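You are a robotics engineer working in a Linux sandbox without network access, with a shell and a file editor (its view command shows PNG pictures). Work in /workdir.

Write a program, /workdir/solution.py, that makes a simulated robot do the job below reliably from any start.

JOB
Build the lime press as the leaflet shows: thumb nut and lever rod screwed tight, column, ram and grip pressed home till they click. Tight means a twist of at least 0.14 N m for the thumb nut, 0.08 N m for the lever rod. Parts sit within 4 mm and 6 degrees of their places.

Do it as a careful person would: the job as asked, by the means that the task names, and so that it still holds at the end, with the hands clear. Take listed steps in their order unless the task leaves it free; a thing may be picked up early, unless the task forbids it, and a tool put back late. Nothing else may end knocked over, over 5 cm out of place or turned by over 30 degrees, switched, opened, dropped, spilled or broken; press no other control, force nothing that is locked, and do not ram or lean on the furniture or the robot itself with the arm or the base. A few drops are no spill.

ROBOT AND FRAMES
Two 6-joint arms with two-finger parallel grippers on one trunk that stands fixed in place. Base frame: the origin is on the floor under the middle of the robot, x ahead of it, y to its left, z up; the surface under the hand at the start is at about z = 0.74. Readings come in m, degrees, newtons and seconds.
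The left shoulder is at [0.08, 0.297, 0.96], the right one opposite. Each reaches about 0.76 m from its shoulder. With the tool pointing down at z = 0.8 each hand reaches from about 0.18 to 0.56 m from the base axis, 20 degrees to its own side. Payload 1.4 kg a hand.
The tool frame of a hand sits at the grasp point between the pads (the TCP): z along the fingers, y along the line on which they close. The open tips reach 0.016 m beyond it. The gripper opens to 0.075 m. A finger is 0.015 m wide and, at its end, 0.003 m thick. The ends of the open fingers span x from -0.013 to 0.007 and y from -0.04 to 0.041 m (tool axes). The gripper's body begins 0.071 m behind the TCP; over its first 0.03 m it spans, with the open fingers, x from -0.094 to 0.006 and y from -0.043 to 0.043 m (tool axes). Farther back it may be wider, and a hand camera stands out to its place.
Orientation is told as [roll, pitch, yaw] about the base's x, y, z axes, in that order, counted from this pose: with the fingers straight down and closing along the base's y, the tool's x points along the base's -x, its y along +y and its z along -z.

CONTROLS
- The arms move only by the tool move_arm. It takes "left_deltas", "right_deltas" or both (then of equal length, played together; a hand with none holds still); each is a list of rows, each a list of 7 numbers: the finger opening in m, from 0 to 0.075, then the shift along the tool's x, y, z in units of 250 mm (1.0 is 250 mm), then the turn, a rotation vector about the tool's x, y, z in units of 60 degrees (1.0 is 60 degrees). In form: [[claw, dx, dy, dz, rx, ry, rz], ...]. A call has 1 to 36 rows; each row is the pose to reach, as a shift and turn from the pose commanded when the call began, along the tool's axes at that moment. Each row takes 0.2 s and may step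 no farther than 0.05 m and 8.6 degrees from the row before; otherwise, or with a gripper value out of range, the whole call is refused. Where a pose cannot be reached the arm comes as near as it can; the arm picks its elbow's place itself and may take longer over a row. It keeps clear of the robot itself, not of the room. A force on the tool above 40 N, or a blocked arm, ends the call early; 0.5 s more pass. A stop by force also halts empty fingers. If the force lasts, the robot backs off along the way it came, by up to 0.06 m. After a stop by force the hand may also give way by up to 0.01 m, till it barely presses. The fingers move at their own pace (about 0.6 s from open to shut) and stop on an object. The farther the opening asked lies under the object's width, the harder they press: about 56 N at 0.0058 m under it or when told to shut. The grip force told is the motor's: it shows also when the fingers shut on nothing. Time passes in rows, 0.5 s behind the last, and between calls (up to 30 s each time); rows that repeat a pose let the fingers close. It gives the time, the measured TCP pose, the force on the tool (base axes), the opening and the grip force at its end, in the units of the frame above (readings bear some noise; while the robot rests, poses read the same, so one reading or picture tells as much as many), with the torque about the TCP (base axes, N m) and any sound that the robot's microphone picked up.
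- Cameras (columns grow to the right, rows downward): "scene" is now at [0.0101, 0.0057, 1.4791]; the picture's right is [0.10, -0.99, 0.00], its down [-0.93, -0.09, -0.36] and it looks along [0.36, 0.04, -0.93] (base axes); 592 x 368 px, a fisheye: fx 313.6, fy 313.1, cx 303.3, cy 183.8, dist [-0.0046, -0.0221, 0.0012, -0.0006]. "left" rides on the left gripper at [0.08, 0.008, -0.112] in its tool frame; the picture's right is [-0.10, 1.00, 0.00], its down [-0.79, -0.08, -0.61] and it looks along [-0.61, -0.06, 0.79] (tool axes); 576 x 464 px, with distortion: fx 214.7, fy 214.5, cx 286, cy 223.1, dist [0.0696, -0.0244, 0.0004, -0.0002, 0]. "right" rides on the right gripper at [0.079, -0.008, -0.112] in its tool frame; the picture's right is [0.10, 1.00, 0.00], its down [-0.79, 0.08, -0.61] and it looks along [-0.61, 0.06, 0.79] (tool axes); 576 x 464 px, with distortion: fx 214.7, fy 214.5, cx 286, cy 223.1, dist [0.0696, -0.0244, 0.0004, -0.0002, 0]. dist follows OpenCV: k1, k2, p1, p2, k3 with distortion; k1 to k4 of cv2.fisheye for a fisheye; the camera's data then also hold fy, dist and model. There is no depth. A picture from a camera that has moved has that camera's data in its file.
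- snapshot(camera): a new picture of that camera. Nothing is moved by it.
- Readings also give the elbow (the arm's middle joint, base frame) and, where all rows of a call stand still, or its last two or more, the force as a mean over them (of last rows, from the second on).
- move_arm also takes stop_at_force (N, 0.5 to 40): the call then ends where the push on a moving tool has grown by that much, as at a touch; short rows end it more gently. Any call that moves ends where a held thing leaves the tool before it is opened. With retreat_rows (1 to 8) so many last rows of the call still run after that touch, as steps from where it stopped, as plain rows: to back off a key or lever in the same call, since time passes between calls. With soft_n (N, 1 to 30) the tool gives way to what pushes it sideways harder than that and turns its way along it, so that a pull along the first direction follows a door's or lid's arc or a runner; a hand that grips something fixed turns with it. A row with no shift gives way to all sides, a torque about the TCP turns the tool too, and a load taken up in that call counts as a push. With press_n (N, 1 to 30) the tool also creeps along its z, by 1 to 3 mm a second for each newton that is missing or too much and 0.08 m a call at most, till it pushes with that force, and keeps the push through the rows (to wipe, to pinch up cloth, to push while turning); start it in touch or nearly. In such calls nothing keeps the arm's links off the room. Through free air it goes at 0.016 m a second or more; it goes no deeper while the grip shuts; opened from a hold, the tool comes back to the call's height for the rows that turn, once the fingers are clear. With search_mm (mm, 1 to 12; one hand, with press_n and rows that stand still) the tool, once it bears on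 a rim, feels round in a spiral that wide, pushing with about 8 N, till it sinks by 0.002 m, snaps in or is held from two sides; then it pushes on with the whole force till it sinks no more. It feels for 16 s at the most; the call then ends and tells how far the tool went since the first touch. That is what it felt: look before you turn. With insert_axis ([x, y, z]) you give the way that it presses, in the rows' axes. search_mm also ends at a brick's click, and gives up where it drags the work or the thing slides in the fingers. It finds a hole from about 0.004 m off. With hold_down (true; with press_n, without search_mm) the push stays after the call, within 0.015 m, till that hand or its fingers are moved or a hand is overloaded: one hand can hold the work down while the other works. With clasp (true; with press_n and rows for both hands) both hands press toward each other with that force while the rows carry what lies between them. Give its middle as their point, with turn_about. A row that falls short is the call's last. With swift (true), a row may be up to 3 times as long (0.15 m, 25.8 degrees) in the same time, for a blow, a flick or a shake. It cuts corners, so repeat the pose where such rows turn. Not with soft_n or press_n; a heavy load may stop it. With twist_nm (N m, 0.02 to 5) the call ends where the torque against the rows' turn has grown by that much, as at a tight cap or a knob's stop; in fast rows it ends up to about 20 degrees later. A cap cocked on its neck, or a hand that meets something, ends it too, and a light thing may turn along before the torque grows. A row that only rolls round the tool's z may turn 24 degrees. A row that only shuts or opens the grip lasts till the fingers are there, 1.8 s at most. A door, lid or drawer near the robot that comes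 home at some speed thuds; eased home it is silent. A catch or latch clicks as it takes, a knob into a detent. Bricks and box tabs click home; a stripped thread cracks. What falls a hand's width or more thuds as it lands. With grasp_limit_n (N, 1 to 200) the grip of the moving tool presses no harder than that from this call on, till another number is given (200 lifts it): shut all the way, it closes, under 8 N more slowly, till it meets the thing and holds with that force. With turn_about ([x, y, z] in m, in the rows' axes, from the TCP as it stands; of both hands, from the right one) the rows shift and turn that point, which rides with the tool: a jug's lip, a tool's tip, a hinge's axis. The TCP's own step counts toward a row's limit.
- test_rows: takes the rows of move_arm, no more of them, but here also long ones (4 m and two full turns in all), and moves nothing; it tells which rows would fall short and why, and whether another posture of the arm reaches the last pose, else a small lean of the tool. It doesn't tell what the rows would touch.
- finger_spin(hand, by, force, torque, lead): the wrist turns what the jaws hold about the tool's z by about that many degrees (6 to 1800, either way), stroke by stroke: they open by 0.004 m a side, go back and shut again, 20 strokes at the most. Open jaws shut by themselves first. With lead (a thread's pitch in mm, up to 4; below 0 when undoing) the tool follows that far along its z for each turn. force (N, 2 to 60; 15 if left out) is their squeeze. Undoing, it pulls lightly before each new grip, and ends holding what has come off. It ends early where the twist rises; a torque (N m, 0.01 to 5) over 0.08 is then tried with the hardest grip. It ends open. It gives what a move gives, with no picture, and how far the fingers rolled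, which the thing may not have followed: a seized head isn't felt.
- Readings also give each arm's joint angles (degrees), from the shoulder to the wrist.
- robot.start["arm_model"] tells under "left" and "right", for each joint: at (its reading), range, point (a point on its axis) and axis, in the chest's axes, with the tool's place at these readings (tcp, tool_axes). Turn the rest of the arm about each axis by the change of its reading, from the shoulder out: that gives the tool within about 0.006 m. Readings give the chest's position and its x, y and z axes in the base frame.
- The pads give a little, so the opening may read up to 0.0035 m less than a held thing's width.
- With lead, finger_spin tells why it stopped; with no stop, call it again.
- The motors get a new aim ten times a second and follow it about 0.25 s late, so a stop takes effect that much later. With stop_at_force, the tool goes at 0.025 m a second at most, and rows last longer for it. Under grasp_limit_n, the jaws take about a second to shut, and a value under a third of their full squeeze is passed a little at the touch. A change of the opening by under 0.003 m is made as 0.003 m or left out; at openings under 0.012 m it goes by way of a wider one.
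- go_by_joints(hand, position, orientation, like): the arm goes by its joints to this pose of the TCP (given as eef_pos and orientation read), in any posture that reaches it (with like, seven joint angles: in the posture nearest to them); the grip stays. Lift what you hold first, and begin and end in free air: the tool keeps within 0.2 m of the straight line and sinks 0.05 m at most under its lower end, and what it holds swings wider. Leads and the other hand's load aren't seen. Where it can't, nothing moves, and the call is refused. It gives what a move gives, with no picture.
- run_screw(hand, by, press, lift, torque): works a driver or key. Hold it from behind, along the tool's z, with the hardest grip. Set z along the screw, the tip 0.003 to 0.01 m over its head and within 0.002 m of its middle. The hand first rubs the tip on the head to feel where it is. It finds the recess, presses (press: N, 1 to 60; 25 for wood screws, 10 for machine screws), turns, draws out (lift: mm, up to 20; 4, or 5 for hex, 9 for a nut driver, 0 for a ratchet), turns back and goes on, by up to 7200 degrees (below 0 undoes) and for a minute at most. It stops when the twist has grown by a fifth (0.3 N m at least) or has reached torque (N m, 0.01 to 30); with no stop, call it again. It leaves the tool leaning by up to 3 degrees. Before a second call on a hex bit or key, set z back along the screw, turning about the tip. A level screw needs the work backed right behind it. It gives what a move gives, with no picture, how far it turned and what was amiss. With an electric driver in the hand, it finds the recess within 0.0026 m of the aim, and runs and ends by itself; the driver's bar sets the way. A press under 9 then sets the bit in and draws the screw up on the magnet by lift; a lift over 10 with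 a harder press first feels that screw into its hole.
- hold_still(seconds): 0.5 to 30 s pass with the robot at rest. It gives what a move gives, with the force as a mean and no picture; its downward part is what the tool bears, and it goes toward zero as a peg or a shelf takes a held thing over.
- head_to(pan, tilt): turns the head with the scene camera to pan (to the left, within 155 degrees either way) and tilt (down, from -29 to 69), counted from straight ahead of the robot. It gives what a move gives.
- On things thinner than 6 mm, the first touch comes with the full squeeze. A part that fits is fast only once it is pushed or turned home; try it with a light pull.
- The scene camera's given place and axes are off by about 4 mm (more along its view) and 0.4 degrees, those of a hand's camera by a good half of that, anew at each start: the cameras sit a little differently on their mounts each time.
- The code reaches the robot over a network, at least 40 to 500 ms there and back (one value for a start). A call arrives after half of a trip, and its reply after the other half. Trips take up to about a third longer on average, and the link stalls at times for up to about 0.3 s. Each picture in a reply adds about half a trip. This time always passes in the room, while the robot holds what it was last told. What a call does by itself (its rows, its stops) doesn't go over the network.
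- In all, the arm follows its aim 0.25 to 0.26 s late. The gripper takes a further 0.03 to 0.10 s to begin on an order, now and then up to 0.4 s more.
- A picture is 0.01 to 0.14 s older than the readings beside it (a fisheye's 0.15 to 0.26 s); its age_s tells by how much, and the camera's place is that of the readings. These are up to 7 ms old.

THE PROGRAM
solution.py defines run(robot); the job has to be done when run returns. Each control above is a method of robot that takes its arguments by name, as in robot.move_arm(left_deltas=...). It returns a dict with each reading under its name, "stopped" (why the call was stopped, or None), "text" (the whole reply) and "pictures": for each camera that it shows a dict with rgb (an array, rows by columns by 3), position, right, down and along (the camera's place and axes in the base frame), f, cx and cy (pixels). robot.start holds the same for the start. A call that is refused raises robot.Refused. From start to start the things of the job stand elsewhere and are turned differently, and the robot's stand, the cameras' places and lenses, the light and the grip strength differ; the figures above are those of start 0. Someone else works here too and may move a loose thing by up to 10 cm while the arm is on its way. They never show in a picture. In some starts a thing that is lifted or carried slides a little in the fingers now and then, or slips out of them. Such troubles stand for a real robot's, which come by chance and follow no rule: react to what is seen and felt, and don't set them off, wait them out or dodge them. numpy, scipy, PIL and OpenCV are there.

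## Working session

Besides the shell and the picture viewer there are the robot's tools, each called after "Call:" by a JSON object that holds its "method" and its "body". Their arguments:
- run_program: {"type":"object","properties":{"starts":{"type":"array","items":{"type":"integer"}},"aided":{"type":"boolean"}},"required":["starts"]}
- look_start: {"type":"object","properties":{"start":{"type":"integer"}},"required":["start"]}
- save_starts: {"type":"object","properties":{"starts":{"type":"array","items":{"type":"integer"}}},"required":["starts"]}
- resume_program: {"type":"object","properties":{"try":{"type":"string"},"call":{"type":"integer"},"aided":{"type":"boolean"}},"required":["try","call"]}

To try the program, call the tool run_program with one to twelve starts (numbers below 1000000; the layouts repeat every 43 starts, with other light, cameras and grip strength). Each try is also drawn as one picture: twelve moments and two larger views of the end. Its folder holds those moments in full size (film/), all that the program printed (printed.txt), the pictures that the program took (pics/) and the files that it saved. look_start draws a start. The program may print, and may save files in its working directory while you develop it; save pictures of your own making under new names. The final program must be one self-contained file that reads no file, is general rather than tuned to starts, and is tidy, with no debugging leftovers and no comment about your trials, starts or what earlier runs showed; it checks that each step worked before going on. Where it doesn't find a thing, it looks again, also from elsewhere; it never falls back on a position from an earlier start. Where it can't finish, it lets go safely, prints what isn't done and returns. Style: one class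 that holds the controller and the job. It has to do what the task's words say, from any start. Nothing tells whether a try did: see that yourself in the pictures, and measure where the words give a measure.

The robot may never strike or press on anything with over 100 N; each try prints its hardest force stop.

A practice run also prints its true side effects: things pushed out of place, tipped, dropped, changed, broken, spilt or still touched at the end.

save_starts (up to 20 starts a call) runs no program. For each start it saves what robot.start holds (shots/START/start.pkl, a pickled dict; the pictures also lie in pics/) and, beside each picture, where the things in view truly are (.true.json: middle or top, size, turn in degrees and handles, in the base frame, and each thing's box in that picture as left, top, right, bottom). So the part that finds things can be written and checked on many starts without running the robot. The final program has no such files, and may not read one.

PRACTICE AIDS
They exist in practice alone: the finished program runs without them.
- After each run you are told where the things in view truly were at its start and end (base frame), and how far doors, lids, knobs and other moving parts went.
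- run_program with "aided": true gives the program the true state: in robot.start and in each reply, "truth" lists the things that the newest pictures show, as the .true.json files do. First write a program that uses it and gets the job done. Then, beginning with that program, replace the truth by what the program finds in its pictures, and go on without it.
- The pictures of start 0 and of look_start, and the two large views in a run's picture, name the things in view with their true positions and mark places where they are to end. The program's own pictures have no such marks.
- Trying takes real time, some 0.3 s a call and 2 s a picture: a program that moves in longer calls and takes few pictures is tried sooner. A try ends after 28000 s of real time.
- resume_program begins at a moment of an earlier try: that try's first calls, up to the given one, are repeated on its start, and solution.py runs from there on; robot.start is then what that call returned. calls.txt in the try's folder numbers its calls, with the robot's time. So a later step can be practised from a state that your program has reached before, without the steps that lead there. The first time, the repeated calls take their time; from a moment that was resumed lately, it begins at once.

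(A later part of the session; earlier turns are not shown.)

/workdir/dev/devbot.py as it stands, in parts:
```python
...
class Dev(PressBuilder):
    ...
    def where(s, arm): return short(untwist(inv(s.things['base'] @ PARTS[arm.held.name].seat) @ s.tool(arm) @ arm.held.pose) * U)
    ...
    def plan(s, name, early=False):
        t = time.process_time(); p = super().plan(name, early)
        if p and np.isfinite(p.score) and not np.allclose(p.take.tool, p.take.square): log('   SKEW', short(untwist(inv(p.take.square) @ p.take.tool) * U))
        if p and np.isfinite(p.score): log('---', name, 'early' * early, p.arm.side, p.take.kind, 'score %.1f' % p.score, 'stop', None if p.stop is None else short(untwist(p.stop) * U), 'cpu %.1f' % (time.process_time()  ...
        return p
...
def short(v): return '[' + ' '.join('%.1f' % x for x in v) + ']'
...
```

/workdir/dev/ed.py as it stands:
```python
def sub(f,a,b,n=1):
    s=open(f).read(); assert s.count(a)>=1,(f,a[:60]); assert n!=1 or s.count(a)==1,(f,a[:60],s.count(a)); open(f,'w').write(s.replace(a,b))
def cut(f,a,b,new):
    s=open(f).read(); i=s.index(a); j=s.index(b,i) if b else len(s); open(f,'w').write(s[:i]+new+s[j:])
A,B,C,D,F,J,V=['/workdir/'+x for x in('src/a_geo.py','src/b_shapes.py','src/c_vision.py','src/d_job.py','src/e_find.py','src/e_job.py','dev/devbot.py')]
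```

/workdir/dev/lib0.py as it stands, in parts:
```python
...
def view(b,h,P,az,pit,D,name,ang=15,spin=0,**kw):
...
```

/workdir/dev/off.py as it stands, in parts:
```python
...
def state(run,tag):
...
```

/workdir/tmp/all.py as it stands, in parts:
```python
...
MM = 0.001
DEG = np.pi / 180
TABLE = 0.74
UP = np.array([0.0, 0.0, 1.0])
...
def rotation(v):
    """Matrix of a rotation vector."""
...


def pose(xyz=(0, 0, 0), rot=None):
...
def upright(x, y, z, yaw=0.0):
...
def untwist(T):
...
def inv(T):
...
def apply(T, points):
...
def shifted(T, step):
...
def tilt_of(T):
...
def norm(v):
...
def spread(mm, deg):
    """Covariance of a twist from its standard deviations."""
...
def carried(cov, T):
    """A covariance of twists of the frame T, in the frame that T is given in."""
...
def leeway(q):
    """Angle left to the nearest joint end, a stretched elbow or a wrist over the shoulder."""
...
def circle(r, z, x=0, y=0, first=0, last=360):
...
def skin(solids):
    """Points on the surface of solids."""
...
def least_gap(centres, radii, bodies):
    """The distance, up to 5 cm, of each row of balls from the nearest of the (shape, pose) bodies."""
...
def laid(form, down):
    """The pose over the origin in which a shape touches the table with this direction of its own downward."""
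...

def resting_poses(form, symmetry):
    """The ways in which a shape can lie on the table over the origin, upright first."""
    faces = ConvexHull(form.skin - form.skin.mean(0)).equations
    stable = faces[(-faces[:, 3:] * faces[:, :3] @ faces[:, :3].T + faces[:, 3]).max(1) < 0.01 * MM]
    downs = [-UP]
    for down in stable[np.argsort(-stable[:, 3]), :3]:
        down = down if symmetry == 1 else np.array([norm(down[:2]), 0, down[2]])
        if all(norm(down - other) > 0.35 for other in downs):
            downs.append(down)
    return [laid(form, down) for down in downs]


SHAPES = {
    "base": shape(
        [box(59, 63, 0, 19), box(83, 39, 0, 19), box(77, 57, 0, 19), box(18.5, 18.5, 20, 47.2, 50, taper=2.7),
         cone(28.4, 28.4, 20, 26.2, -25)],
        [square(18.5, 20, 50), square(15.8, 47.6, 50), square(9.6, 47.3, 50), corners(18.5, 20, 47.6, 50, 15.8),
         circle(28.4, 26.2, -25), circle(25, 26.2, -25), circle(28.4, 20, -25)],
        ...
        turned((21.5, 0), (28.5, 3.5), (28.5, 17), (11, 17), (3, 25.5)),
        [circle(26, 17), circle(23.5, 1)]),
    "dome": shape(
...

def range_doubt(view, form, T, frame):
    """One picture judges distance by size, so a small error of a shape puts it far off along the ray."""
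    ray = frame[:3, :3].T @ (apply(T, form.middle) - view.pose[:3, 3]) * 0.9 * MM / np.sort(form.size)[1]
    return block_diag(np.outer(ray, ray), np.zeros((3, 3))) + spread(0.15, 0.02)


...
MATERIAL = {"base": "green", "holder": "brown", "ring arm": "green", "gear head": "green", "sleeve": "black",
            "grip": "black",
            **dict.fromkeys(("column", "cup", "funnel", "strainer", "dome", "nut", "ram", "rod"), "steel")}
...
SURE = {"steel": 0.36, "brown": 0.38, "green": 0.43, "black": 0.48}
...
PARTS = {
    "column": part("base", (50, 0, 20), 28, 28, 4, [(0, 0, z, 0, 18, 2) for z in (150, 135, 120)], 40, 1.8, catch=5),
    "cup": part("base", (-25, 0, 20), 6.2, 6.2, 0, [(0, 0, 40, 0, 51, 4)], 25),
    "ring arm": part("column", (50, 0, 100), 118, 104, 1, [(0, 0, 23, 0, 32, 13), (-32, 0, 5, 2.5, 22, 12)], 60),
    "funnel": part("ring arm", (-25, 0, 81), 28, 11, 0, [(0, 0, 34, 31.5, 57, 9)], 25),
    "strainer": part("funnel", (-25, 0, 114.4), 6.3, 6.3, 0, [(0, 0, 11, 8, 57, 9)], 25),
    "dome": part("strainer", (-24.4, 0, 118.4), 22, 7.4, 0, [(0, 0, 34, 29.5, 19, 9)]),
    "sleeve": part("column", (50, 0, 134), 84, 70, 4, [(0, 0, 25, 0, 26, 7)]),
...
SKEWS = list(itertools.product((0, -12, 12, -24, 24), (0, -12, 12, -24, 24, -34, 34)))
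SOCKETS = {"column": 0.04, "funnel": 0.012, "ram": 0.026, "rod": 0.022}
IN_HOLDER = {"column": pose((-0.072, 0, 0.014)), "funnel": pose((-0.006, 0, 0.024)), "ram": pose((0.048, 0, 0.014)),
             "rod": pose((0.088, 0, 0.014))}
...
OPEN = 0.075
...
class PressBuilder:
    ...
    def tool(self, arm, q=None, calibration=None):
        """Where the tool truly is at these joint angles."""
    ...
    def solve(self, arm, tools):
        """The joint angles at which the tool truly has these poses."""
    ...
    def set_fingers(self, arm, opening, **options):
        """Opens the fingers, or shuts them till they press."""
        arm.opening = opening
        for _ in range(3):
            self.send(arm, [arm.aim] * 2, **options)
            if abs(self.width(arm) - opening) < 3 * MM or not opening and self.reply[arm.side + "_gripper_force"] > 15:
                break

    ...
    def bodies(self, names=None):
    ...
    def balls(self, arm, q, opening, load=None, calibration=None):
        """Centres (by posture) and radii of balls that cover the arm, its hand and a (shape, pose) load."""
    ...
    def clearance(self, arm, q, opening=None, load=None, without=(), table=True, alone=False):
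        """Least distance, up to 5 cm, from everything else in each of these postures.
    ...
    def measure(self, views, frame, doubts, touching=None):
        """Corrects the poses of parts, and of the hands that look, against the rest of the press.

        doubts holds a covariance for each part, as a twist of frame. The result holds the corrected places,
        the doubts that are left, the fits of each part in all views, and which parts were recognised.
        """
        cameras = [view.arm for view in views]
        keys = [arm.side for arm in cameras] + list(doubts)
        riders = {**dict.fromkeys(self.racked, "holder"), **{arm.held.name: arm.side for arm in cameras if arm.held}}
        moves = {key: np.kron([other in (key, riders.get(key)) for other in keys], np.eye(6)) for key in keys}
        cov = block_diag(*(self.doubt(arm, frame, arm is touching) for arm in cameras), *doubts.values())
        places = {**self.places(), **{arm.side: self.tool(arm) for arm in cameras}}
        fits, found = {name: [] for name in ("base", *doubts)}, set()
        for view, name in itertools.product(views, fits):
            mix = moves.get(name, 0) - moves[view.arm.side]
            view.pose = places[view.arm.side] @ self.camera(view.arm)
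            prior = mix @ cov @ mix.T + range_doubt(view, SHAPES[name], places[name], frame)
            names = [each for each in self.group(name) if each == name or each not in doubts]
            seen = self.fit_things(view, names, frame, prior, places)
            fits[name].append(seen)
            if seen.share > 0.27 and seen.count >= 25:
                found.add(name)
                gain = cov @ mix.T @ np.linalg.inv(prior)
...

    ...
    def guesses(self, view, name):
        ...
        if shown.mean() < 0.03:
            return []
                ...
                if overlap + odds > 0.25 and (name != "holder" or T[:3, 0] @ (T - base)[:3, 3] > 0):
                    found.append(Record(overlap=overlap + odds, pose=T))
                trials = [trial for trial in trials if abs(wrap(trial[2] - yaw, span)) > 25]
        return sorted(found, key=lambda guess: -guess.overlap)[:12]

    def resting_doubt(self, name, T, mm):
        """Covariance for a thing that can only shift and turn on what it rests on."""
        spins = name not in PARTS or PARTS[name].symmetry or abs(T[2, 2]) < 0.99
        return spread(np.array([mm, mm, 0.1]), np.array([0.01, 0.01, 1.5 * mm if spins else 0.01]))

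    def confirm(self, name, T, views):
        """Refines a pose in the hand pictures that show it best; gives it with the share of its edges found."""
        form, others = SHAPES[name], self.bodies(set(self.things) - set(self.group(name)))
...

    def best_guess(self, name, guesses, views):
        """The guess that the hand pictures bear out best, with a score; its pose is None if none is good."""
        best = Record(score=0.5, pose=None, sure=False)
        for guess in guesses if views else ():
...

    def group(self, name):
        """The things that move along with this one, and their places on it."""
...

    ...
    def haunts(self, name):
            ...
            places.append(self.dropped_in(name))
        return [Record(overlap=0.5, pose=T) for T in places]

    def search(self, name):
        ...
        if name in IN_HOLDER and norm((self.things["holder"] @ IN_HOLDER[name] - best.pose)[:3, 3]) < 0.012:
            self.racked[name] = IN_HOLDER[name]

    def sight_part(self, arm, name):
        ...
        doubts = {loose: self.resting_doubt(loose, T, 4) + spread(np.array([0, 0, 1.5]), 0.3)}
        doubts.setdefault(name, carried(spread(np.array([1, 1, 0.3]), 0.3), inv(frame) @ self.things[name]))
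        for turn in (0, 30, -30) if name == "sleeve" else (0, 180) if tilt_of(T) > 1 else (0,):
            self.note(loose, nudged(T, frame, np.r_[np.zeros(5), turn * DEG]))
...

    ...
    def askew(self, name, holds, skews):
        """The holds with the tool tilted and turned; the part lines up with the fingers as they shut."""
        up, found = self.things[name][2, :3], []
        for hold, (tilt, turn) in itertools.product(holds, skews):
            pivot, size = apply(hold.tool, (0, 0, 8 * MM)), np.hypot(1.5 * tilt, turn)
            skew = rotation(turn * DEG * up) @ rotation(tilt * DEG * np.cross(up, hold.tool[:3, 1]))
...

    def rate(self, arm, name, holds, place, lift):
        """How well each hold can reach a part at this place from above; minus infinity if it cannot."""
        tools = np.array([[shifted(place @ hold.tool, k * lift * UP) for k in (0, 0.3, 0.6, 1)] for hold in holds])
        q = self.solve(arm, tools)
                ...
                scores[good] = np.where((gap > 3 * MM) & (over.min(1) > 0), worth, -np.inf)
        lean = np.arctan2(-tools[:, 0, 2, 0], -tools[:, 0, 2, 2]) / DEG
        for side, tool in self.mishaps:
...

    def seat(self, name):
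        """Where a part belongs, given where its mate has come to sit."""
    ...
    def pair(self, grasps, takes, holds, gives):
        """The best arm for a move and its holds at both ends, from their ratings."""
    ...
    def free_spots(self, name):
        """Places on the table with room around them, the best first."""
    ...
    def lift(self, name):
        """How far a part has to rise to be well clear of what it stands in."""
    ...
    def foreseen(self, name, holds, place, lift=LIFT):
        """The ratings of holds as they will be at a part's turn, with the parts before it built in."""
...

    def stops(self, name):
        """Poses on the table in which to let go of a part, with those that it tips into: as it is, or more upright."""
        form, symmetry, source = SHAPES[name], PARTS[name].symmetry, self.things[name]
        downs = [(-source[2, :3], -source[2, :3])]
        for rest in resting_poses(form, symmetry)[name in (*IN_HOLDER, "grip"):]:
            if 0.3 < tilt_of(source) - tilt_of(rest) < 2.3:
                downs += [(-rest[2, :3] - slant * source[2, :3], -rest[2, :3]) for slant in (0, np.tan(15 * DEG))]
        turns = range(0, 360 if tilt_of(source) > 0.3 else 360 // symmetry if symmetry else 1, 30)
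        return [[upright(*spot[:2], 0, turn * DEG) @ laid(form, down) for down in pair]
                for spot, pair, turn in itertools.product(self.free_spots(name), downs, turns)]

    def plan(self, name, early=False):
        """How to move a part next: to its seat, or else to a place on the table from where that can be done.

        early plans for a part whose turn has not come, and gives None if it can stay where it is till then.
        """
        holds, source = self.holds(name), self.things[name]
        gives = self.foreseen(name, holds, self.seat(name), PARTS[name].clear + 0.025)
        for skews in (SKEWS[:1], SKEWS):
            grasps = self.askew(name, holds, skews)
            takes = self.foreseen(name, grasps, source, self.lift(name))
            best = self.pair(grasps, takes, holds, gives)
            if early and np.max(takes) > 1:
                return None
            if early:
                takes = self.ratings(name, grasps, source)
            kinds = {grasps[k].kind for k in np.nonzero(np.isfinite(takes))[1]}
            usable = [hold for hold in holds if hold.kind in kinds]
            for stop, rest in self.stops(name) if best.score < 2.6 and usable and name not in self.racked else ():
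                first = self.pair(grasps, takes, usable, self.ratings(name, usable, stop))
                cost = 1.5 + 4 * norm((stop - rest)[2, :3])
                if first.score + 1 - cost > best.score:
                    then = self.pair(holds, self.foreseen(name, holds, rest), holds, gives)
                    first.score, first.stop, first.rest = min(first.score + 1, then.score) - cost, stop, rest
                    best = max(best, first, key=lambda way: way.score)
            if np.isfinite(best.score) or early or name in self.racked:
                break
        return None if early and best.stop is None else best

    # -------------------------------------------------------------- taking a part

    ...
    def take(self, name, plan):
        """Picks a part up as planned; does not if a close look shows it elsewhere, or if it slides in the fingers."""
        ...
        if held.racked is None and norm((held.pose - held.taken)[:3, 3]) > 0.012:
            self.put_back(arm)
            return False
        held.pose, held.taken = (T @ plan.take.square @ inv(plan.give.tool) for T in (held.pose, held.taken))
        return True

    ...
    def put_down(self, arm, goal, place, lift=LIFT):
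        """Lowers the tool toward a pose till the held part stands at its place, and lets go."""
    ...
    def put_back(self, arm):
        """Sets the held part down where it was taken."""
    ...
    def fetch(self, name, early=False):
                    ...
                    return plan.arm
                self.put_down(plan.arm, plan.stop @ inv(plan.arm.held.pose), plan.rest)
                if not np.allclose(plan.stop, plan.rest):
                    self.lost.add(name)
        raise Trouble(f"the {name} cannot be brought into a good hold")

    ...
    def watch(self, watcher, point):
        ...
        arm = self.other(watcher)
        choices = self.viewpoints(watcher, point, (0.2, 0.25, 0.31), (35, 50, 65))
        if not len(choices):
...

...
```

```bash
cd /workdir; export OMP_NUM_THREADS=1 OPENBLAS_NUM_THREADS=1; cat > dev/e33.py <<'E'
from ed import *
sub(B,"[circle(26, 17), circle(23.5, 1)]","[circle(26.3, 17), circle(23.5, 1)]")
sub(B,'''def resting_poses(''','''def slants(form, rest, toward):
    """Downward directions of a shape, tilted from one at rest toward another, from which it tips back."""
    axis, apart = np.cross(rest, toward), np.arccos(np.clip(rest @ toward, -1, 1)) / DEG
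    downs = {a: rotation(a * DEG * axis / norm(axis)) @ rest for a in range(0, 91, 15)}
    heights = {a: ((form.skin - form.skin.mean(0)) @ down).max() for a, down in downs.items()}
    return [downs[a] for a in range(0, 76, 15) if apart - a < 115
            and (not a or apart - a > 65 and (a < 20 or heights[a + 15] > heights[a]))]


def resting_poses(''')
sub(C,'''def range_doubt(view, form, T, frame):''','''def range_doubt(view, form, T, frame, error):''')
sub(C,"* 0.9 * MM / np.sort","* error / np.sort")
sub(D,'''            prior = mix @ cov @ mix.T + range_doubt(view, SHAPES[name], places[name], frame)
''','''            error = (2.5 if riders.get(name) == view.arm.side else 0.9) * MM
            prior = mix @ cov @ mix.T + range_doubt(view, SHAPES[name], places[name], frame, error)
''')
sub(D,"[(0, 0, 34, 29.5, 19, 9)]","[(0, 0, 34, 29.5, 19, 9), (0, 0, 10, 4, 46.5, 9)]")
sub(J,"(0.2, 0.25, 0.31), (35, 50, 65)","(0.2, 0.25, 0.31, 0.38), (35, 50, 65)")
# finding
sub(F,"            for _ in range(3):\n                overlap, T, yaw","            for _ in range(3 if rest is usual else 9):\n                overlap, T, yaw")
sub(F,'''                    found.append(Record(overlap=overlap + odds, pose=T))
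''','''                    favour = min(overlap, 0.6 if name in self.handled else 1) + odds
                    found.append(Record(overlap=overlap + odds, favour=favour, pose=T))
''')
sub(F,"key=lambda guess: -guess.overlap)[:12]","key=lambda guess: -guess.overlap)[:12 * len(rests)]")
cut(F,"    def resting_doubt(","    def confirm(",'''    def resting_doubt(self, name, T, mm):
        """Covariance for a thing that can only shift and turn on the table, or lean in a socket."""
        spins = name not in PARTS or PARTS[name].symmetry or abs(T[2, 2]) < 0.99
        lean = 0.01 if is_on_table(SHAPES[name], T) else 3
        return spread(np.array([mm, mm, 0.1]), np.array([lean, lean, 1.5 * mm if spins else 0.01]))

''')
sub(B,'''def slants(''','''def is_on_table(form, T):
    return apply(T, form.skin)[:, 2].min() < TABLE + 7 * MM


def slants(''')
cut(F,"        best = Record(score=0.5, pose=None, sure=False)","    def group(",'''        best, form = Record(score=0.5, pose=None, sure=False), SHAPES[name]
        stands = self.bodies({"base", "holder"} - {name} - self.lost)
        for guess in guesses if views else ():
            seen = self.confirm(name, guess.pose, views)
            seen.score, seen.sure = seen.share + 0.3 * guess.favour, seen.share > SURE[MATERIAL[name]]
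            buried = least_gap(apply(seen.pose, form.skin)[None], 0, stands)[0] < -5 * MM
            if seen.score > best.score and seen.share > 0.28 and not (buried and is_on_table(form, seen.pose)):
                best = seen
        return best

''')
sub(F,"Record(overlap=0.5, pose=T)","Record(overlap=0.5, favour=0.6, pose=T)")
sub(F,"            self.racked[name] = IN_HOLDER[name]\n",'            self.racked[name] = inv(self.things["holder"]) @ best.pose\n')
sub(F,"""        doubts.setdefault(name, carried(spread(np.array([1, 1, 0.3]), 0.3), inv(frame) @ self.things[name]))
""","""        play = spread(np.array([1, 1, 0.3]), 1.5 if name in self.handled else 0.3)
        doubts.setdefault(name, carried(play, inv(frame) @ self.things[name]))
""")
# planning
cut(J,"        tools = np.array([[shifted(place @ hold.tool, k * lift * UP)","        lean = np.arctan2(-tools",'''        tools = np.repeat(place @ np.array([hold.tool for hold in holds])[:, None], 4, 1)
        tools[..., 2, 3] += lift * np.array([0, 0.3, 0.6, 1])
        sensible = (np.abs(tools[:, 0, 2, 1]) < 0.45) & (tools[:, 0, 2, 2] < 0.3)
        room, scores = np.full((2, len(holds)), -np.inf)
        room[sensible] = leeway(self.solve(arm, tools[sensible])).min(1)
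        for opening in {hold.opening for hold in holds}:
            good = (room > 3 * DEG) & np.array([hold.opening == opening for hold in holds])
            if good.any():
                q = self.solve(arm, tools[good])
                gap = self.clearance(arm, q.reshape(-1, 6), opening, without=[name], table=False, alone=True)
                gap = gap.reshape(-1, 4).min(1)
                centres, radii = self.balls(arm, q[:, 0], OPEN)
                over = centres[..., 2] - TABLE - np.where(radii > 7.5 * MM, 8 * MM, MM) - radii
                cramped = np.maximum(3 * MM - gap, -2 * over.min(1)) / MM
                worth = np.minimum(room[good] / (25 * DEG), 1) + np.minimum(gap / 0.02, 1)
                scores[good] = np.select([cramped < 0, cramped < 6], [worth, worth - 3 - 0.5 * cramped], -np.inf)
''')
cut(J,"    def stops(self, name):","    # -------------------------------------------------------------- taking a part",'''    def stops(self, name):
        """Poses on the table in which to let go of a part, with those that it tips into: as it is, or more upright."""
        form, symmetry, source = SHAPES[name], PARTS[name].symmetry, self.things[name]
        downs = [(-source[2, :3], -source[2, :3])]
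        for rest in resting_poses(form, symmetry)[name in (*IN_HOLDER, "grip"):]:
            if 0.3 < tilt_of(source) - tilt_of(rest) < 3:
                downs += [(down, -rest[2, :3]) for down in slants(form, -rest[2, :3], -source[2, :3])]
        turns = range(0, 360 if tilt_of(source) > 0.3 else 360 // symmetry if symmetry else 1, 30)
        places = [upright(*spot[:2], 0, turn * DEG) for spot in self.free_spots(name) for turn in turns]
        return [Record(pose=T @ laid(form, down), rest=T @ laid(form, rest), cost=1.5 + 4 * norm(down - rest))
                for T in places for down, rest in downs]

    def onward(self, name, holds, gives):
        """The ratings of holds at the seat, raised for those that reach a stop from where it can be reached."""
        ratings = [gives]
        for stop in self.stops(name):
            score = self.pair(holds, self.foreseen(name, holds, stop.rest), holds, gives).score - stop.cost
            if np.isfinite(score):
                ratings.append(np.minimum(self.ratings(name, holds, stop.pose), score / 2) - 1.2)
        return np.max(ratings, 0)

    def way(self, name, grasps, takes, holds, gives, best):
        """The best move, or a better one that leads to a stop on the table."""
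        kinds = {grasps[k].kind for k in np.nonzero(np.isfinite(takes))[1]}
        usable = [hold for hold in holds if hold.kind in kinds]
        for stop in self.stops(name) if best.score < 2.6 and usable and name not in self.racked else ():
            first = self.pair(grasps, takes, usable, self.ratings(name, usable, stop.pose))
            if first.score + 1 - stop.cost > best.score:
                then = self.pair(holds, self.foreseen(name, holds, stop.rest), holds, gives)
                first.score, first.stop = min(first.score + 1, then.score) - stop.cost, stop
                best = max(best, first, key=lambda way: way.score)
        return best

    def plan(self, name, early=False):
        """How to move a part next: to its seat, or else to a place on the table from where that can be done.

        early plans for a part whose turn has not come, and gives None if it can stay where it is till then.
        """
        holds, source, best = self.holds(name), self.things[name], Record(score=-np.inf)
        gives = self.foreseen(name, holds, self.seat(name), PARTS[name].clear + 0.025)
        for skews in (SKEWS[:1], SKEWS):
            grasps = self.askew(name, holds, skews)
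            takes = self.foreseen(name, grasps, source, self.lift(name))
            direct = self.pair(grasps, takes, holds, gives)
            if early and np.max(takes) > 1:
                return None
            if early:
                best = self.way(name, grasps, self.ratings(name, grasps, source), holds, gives, direct)
                return best if best.stop and best.score > POOR else None
            best = self.way(name, grasps, takes, holds, gives, direct)
            if best.score > POOR or name in self.racked:
                return best
        return self.way(name, grasps, takes, holds, self.onward(name, holds, gives), best)

''')
sub(J,"holds, source, best = self.holds(name), self.things[name], Record(score=-np.inf)","holds, source = self.holds(name), self.things[name]")
sub(J,'''                self.put_down(plan.arm, plan.stop @ inv(plan.arm.held.pose), plan.rest)
                if not np.allclose(plan.stop, plan.rest):
''','''                self.put_down(plan.arm, plan.stop.pose @ inv(plan.arm.held.pose), plan.stop.rest)
                if not np.allclose(plan.stop.pose, plan.stop.rest):
''')
sub(J,'''        for hold, (tilt, turn) in itertools.product(holds, skews):
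''','''        holds = [hold for hold in holds if abs(up @ hold.tool[:3, 1]) < 0.45 and up @ hold.tool[:3, 2] < 0.3]
        for hold, (tilt, turn) in itertools.product(holds, skews):
''')
sub(J,'''            self.put_back(arm)

    def persist''','''            self.put_back(arm)
            self.lost.add(held.name)

    def persist''')
sub(D,"SOCKETS = ","POOR = -1.5\nSOCKETS = ")
sub(V,"None if p.stop is None else short(untwist(p.stop) * U)","None if p.stop is None else short(np.r_[p.stop.pose[:2, 3] * 1e3, tilt_of(p.stop.pose) / DEG, tilt_of(p.stop.rest) / DEG])")
sub('/workdir/dev/mc.py',"b.rest","b.stop.rest")
E
python3 dev/e33.py; cat dev/r8.py; time python3 dev/mc.py 7 41 55 66 52 78 9
```

```text
from mc import *
for n in sys.argv[1:]:
  for rest in resting_poses(SHAPES[n],PARTS[n].symmetry):
    if tilt_of(rest)<0.1 and n!="grip" or tilt_of(rest)>3 and n in("column","ram","rod","sleeve","cup"): continue
    s=state('029_start10','survey'); s.racked.pop(n,0); s.things[n]=upright(*s.free_spots(n)[0][:2],0,1.0)@rest; out=[]; t=time.time()
    for k in range(3):
        b=s.plan(n); out.append('%.1f'%b.score+(' %s'%(b.take.kind,) if np.isfinite(b.score) else ''))
        if b.stop is None: break
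        out.append('-> %d/%d'%(tilt_of(b.stop)/DEG,tilt_of(b.rest)/DEG)); s.things[n]=b.rest
    print(n,round(tilt_of(rest)/DEG),' '.join(out),'%.0fs'%(time.time()-t),flush=True)
7 base [406.7 -22.8] strainer(222,168,57) -9.0 ((0, -30, 0), '[0.0 0.0 0.0]', True); gear head(627,-362,168) 3.2 ((1, 25, 180), '[0.0 -0.0 -12.0]', True)
41 base [406.7 -22.8] ring arm(232,34,121) -12.2 ((0, -38, 180), '[-0.0 0.0 34.0]', True)
55 base [397.0 131.2] ring arm(214,143,-141) -11.9 ((0, -30, 180), '[-0.0 0.0 -34.0]', True)
66 base [396.7 130.6] grip(215,119,-176) -13.5 ((1, 255, 0), '[-11.8 2.9 -33.9]', True)
52 base [395.9 135.8] ring arm(230,158,143) -1.8 ((0, -30, 180), '[11.0 -5.1 23.9]', True)
78 base [397.0 131.2] gear head(213,130,89) -1.7 ((1, -12, 180), '[-2.4 11.9 23.9]', True)
9 base [397.0 131.2] sleeve(210,123,-73) -0.0 ((0, -22, 0), '[0.0 0.0 24.0]', True)
real	1m41.531s
user	1m38.166s
sys	0m3.235s
```

```bash
cd /workdir; export OMP_NUM_THREADS=1 OPENBLAS_NUM_THREADS=1; cat > dev/r8.py <<'E'
from mc import *
for n in sys.argv[2:]:
  n=n.replace('_',' ')
  for rest in resting_poses(SHAPES[n],PARTS[n].symmetry):
    if tilt_of(rest)<0.1 and n!="grip" or tilt_of(rest)>3 and n in("column","ram","rod","sleeve"): continue
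    s=state('031_start86','survey'); s.racked.pop(n,0); s.things[n]=upright(*eval(sys.argv[1]),0,1.0)@rest; out=[]; t=time.time()
    for k in range(4):
        b=s.plan(n); out.append('%.1f'%b.score+(' %s'%(b.take.kind,) if np.isfinite(b.score) else ''))
        if b.stop is None: break
        out.append('-> %d/%d'%(tilt_of(b.stop.pose)/DEG,tilt_of(b.stop.rest)/DEG)); s.things[n]=b.stop.rest
    print(n,round(tilt_of(rest)/DEG),' '.join(out),'%.0fs'%(time.time()-t),flush=True)
E
(timeout 560 python3 dev/r8.py 0.25,-0.18 dome funnel nut sleeve ram ring_arm > tmp/b.txt 2>&1 &) ; timeout 560 python3 dev/r8.py 0.27,-0.18 cup strainer rod column gear_head; sleep 15; cat tmp/b.txt
```

```text
cup 88 3.5 (0, -45, 0) 1s
cup 180 1.9 (0, 150, 0) -> 103/88 4.5 (0, 65, 0) 42s
strainer 180 1.1 (1, 150, 0) -> 105/90 3.7 (0, 55, 0) 32s
strainer 90 2.7 (0, 78, 0) 1s
rod 90 2.9 (1, 90, 0) 0s
column 92 3.5 (3, 78, 0) 0s
gear head 180 0.2 (2, 210, 180) -> 105/90 3.6 (2, 78, 0) 7s
dome 122 0.8 (2, 135, 0) -> 121/121 2.3 (1, 90, 0) 39sTraceback (most recent call last):
  File "/workdir/dev/r8.py", line 8, in <module>
    b=s.plan(n); out.append('%.1f'%b.score+(' %s'%(b.take.kind,) if np.isfinite(b.score) else ''))
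  File "/workdir/tmp/all.py", line 1607, in plan
    takes = self.foreseen(name, grasps, source, self.lift(name))
  File "/workdir/tmp/all.py", line 1561, in foreseen
    ratings = self.ratings(name, holds, place, lift)
  File "/workdir/tmp/all.py", line 1524, in ratings
    return [self.rate(arm, name, holds, place, lift) for arm in self.arms.values()]
            ~~~~~~~~~^^^^^^^^^^^^^^^^^^^^^^^^^^^^^^^
  File "/workdir/tmp/all.py", line 1490, in rate
    tools = np.repeat(place @ np.array([hold.tool for hold in holds])[:, None], 4, 1)
                      ~~~~~~^~~~~~~~~~~~~~~~~~~~~~~~~~~~~~~~~~~~~~~~~~~~~~~~~~
ValueError: matmul: Input operand 1 has a mismatch in its core dimension 0, with gufunc signature (n?,k),(k,m?)->(n?,m?) (size 0 is different from 4)
```

```bash
cd /workdir; export OMP_NUM_THREADS=1 OPENBLAS_NUM_THREADS=1; sleep 100; cat tmp/b.txt | head -12; cat > dev/e34.py <<'E'
from ed import *
sub(J,"place @ np.array([hold.tool for hold in holds])[:, None], 4, 1)","place @ np.reshape([hold.tool for hold in holds], (-1, 1, 4, 4)), 4, 1)")
sub(J,"if early and np.max(takes) > 1:","if early and np.max(takes, initial=0) > 1:")
E
python3 dev/e34.py; timeout 400 python3 dev/r8.py 0.27,-0.18 gear_head ring_arm
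```

```text
dome 122 0.8 (2, 135, 0) -> 121/121 2.3 (1, 90, 0) 39s
dome 180 0.8 (2, 165, 0) -> 121/121 2.3 (1, 90, 0) 73s
gear head 180 0.2 (2, 210, 180) -> 105/90 3.6 (2, 78, 0) 9s
gear head 90 -inf 8s
gear head 106 -inf 12s
gear head 93 -inf 8s
gear head 105 -inf 10s
gear head 90 2.5 (2, 105, 0) -> 90/90 4.0 (1, 55, 0) 1s
ring arm 165 -1.6 (2, 195, 180) -> 164/164 0.7 (2, 210, 180) -> 105/90 4.1 (0, 78, 0) 15s
ring arm 90 0.6 (0, 65, 270) -> 14/0 4.0 (0, 45, 0) 1s
ring arm 90 1.6 (0, 78, 90) 1s
ring arm 124 2.2 (1, 120, 270) -> 90/90 3.7 (0, 78, 270) 1s
ring arm 124 0.9 (0, 105, 90) -> 90/90 2.4 (0, 300, 270) 2s
ring arm 90 3.1 (0, 78, 0) 0s
```

```bash
cd /workdir; export OMP_NUM_THREADS=1 OPENBLAS_NUM_THREADS=1; sleep 60; cat tmp/b.txt; cat > dev/r19.py <<'E'
from mc import *
for n in PARTS:
    R=resting_poses(SHAPES[n],PARTS[n].symmetry); print(n,[round(tilt_of(r)/DEG) for r in R])
import cProfile,pstats
n='funnel'; rest=resting_poses(SHAPES[n],0)[2]
s=state('031_start86','survey'); s.racked.pop(n,0); s.things[n]=upright(.27,-.18,0,1.0)@rest
p=cProfile.Profile(); p.enable(); b=s.plan(n); p.disable(); print(tilt_of(rest)/DEG,b.score,len(s.holds(n)),len(s.stops(n))); pstats.Stats(p).sort_stats('cumtime').print_stats(12)
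E
timeout 500 python3 dev/r19.py | cut -c1-150
```

```text
dome 122 0.8 (2, 135, 0) -> 121/121 2.3 (1, 90, 0) 39s
dome 180 0.8 (2, 165, 0) -> 121/121 2.3 (1, 90, 0) 73s
column [0, 92, 180]
cup [0, 88, 180]
ring arm [0, 165, 90, 90, 124, 124, 90]
funnel [0, 180, 41]
strainer [0, 180, 90]
dome [0, 122, 180]
sleeve [0, 90, 180]
gear head [0, 180, 90, 106, 93, 105, 90]
nut [0, 180, 90]
ram [0, 87, 180]
rod [0, 90, 180]
grip [0, 88, 180]
40.79810885752133 3.8764852025559122 1344 84
         123659 function calls in 0.751 seconds

   Ordered by: cumulative time
   List reduced from 164 to 12 due to restriction <12>

   ncalls  tottime  percall  cumtime  percall filename:lineno(function)
        1    0.000    0.000    0.751    0.751 /workdir/tmp/all.py:1598(plan)
        2    0.000    0.000    0.512    0.256 /workdir/tmp/all.py:1556(foreseen)
        2    0.000    0.000    0.512    0.256 /workdir/tmp/all.py:1523(ratings)
        4    0.004    0.001    0.512    0.128 /workdir/tmp/all.py:1488(rate)
        4    0.001    0.000    0.467    0.117 /workdir/tmp/all.py:1070(clearance)
        8    0.140    0.017    0.426    0.053 /workdir/tmp/all.py:268(least_gap)
        1    0.007    0.007    0.187    0.187 /workdir/tmp/all.py:1461(holds)
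     5043    0.160    0.000    0.160    0.000 {method 'reduce' of 'numpy.ufunc' objects}
     1735    0.119    0.000    0.159    0.000 /workdir/tmp/all.py:256(distance)
       96    0.000    0.000    0.145    0.002 /workdir/tmp/all.py:87(norm)
     1704    0.005    0.000    0.117    0.000 /workdir/tmp/all.py:459(fits_in_hand)
```

```bash
cd /workdir && ls && wc -l src/*.py && cat dev/build.sh && cat dev/x13.py && ls runs | tail -5
```

```text
__pycache__
bak
dev
pics
runs
shots
solution.py
src
start0
tmp
   181 src/a_geo.py
   288 src/b_shapes.py
   295 src/c_vision.py
   502 src/d_job.py
   191 src/e_find.py
   639 src/e_job.py
     4 src/z_run.py
  2100 total
#!/bin/bash
# build.sh experiment.py [state.pkl]
cd /workdir; cat src/[a-z]_*.py dev/devbot.py > solution.py
if [ -n "$2" ]; then n=$(basename $2 .pkl | sed 's/.*_//'); echo "BLOB='$(base64 -w0 $2)'; CALL=$n" >> solution.py; else echo "BLOB=None" >> solution.py; fi
cat $1 >> solution.py; python3 -m py_compile solution.py
def run(robot):
    s = begin(robot)
    try: s.build()
    except Exception: log(traceback.format_exc()); print('CRASH')
    print('built', len(s.built)); s.save('end'); s.overview(); log('END', s.reply['time_s'], {n: s.true_off(n) for n in PARTS})
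031_start92
031_start93
031_start96
031_start98
031_start99
```

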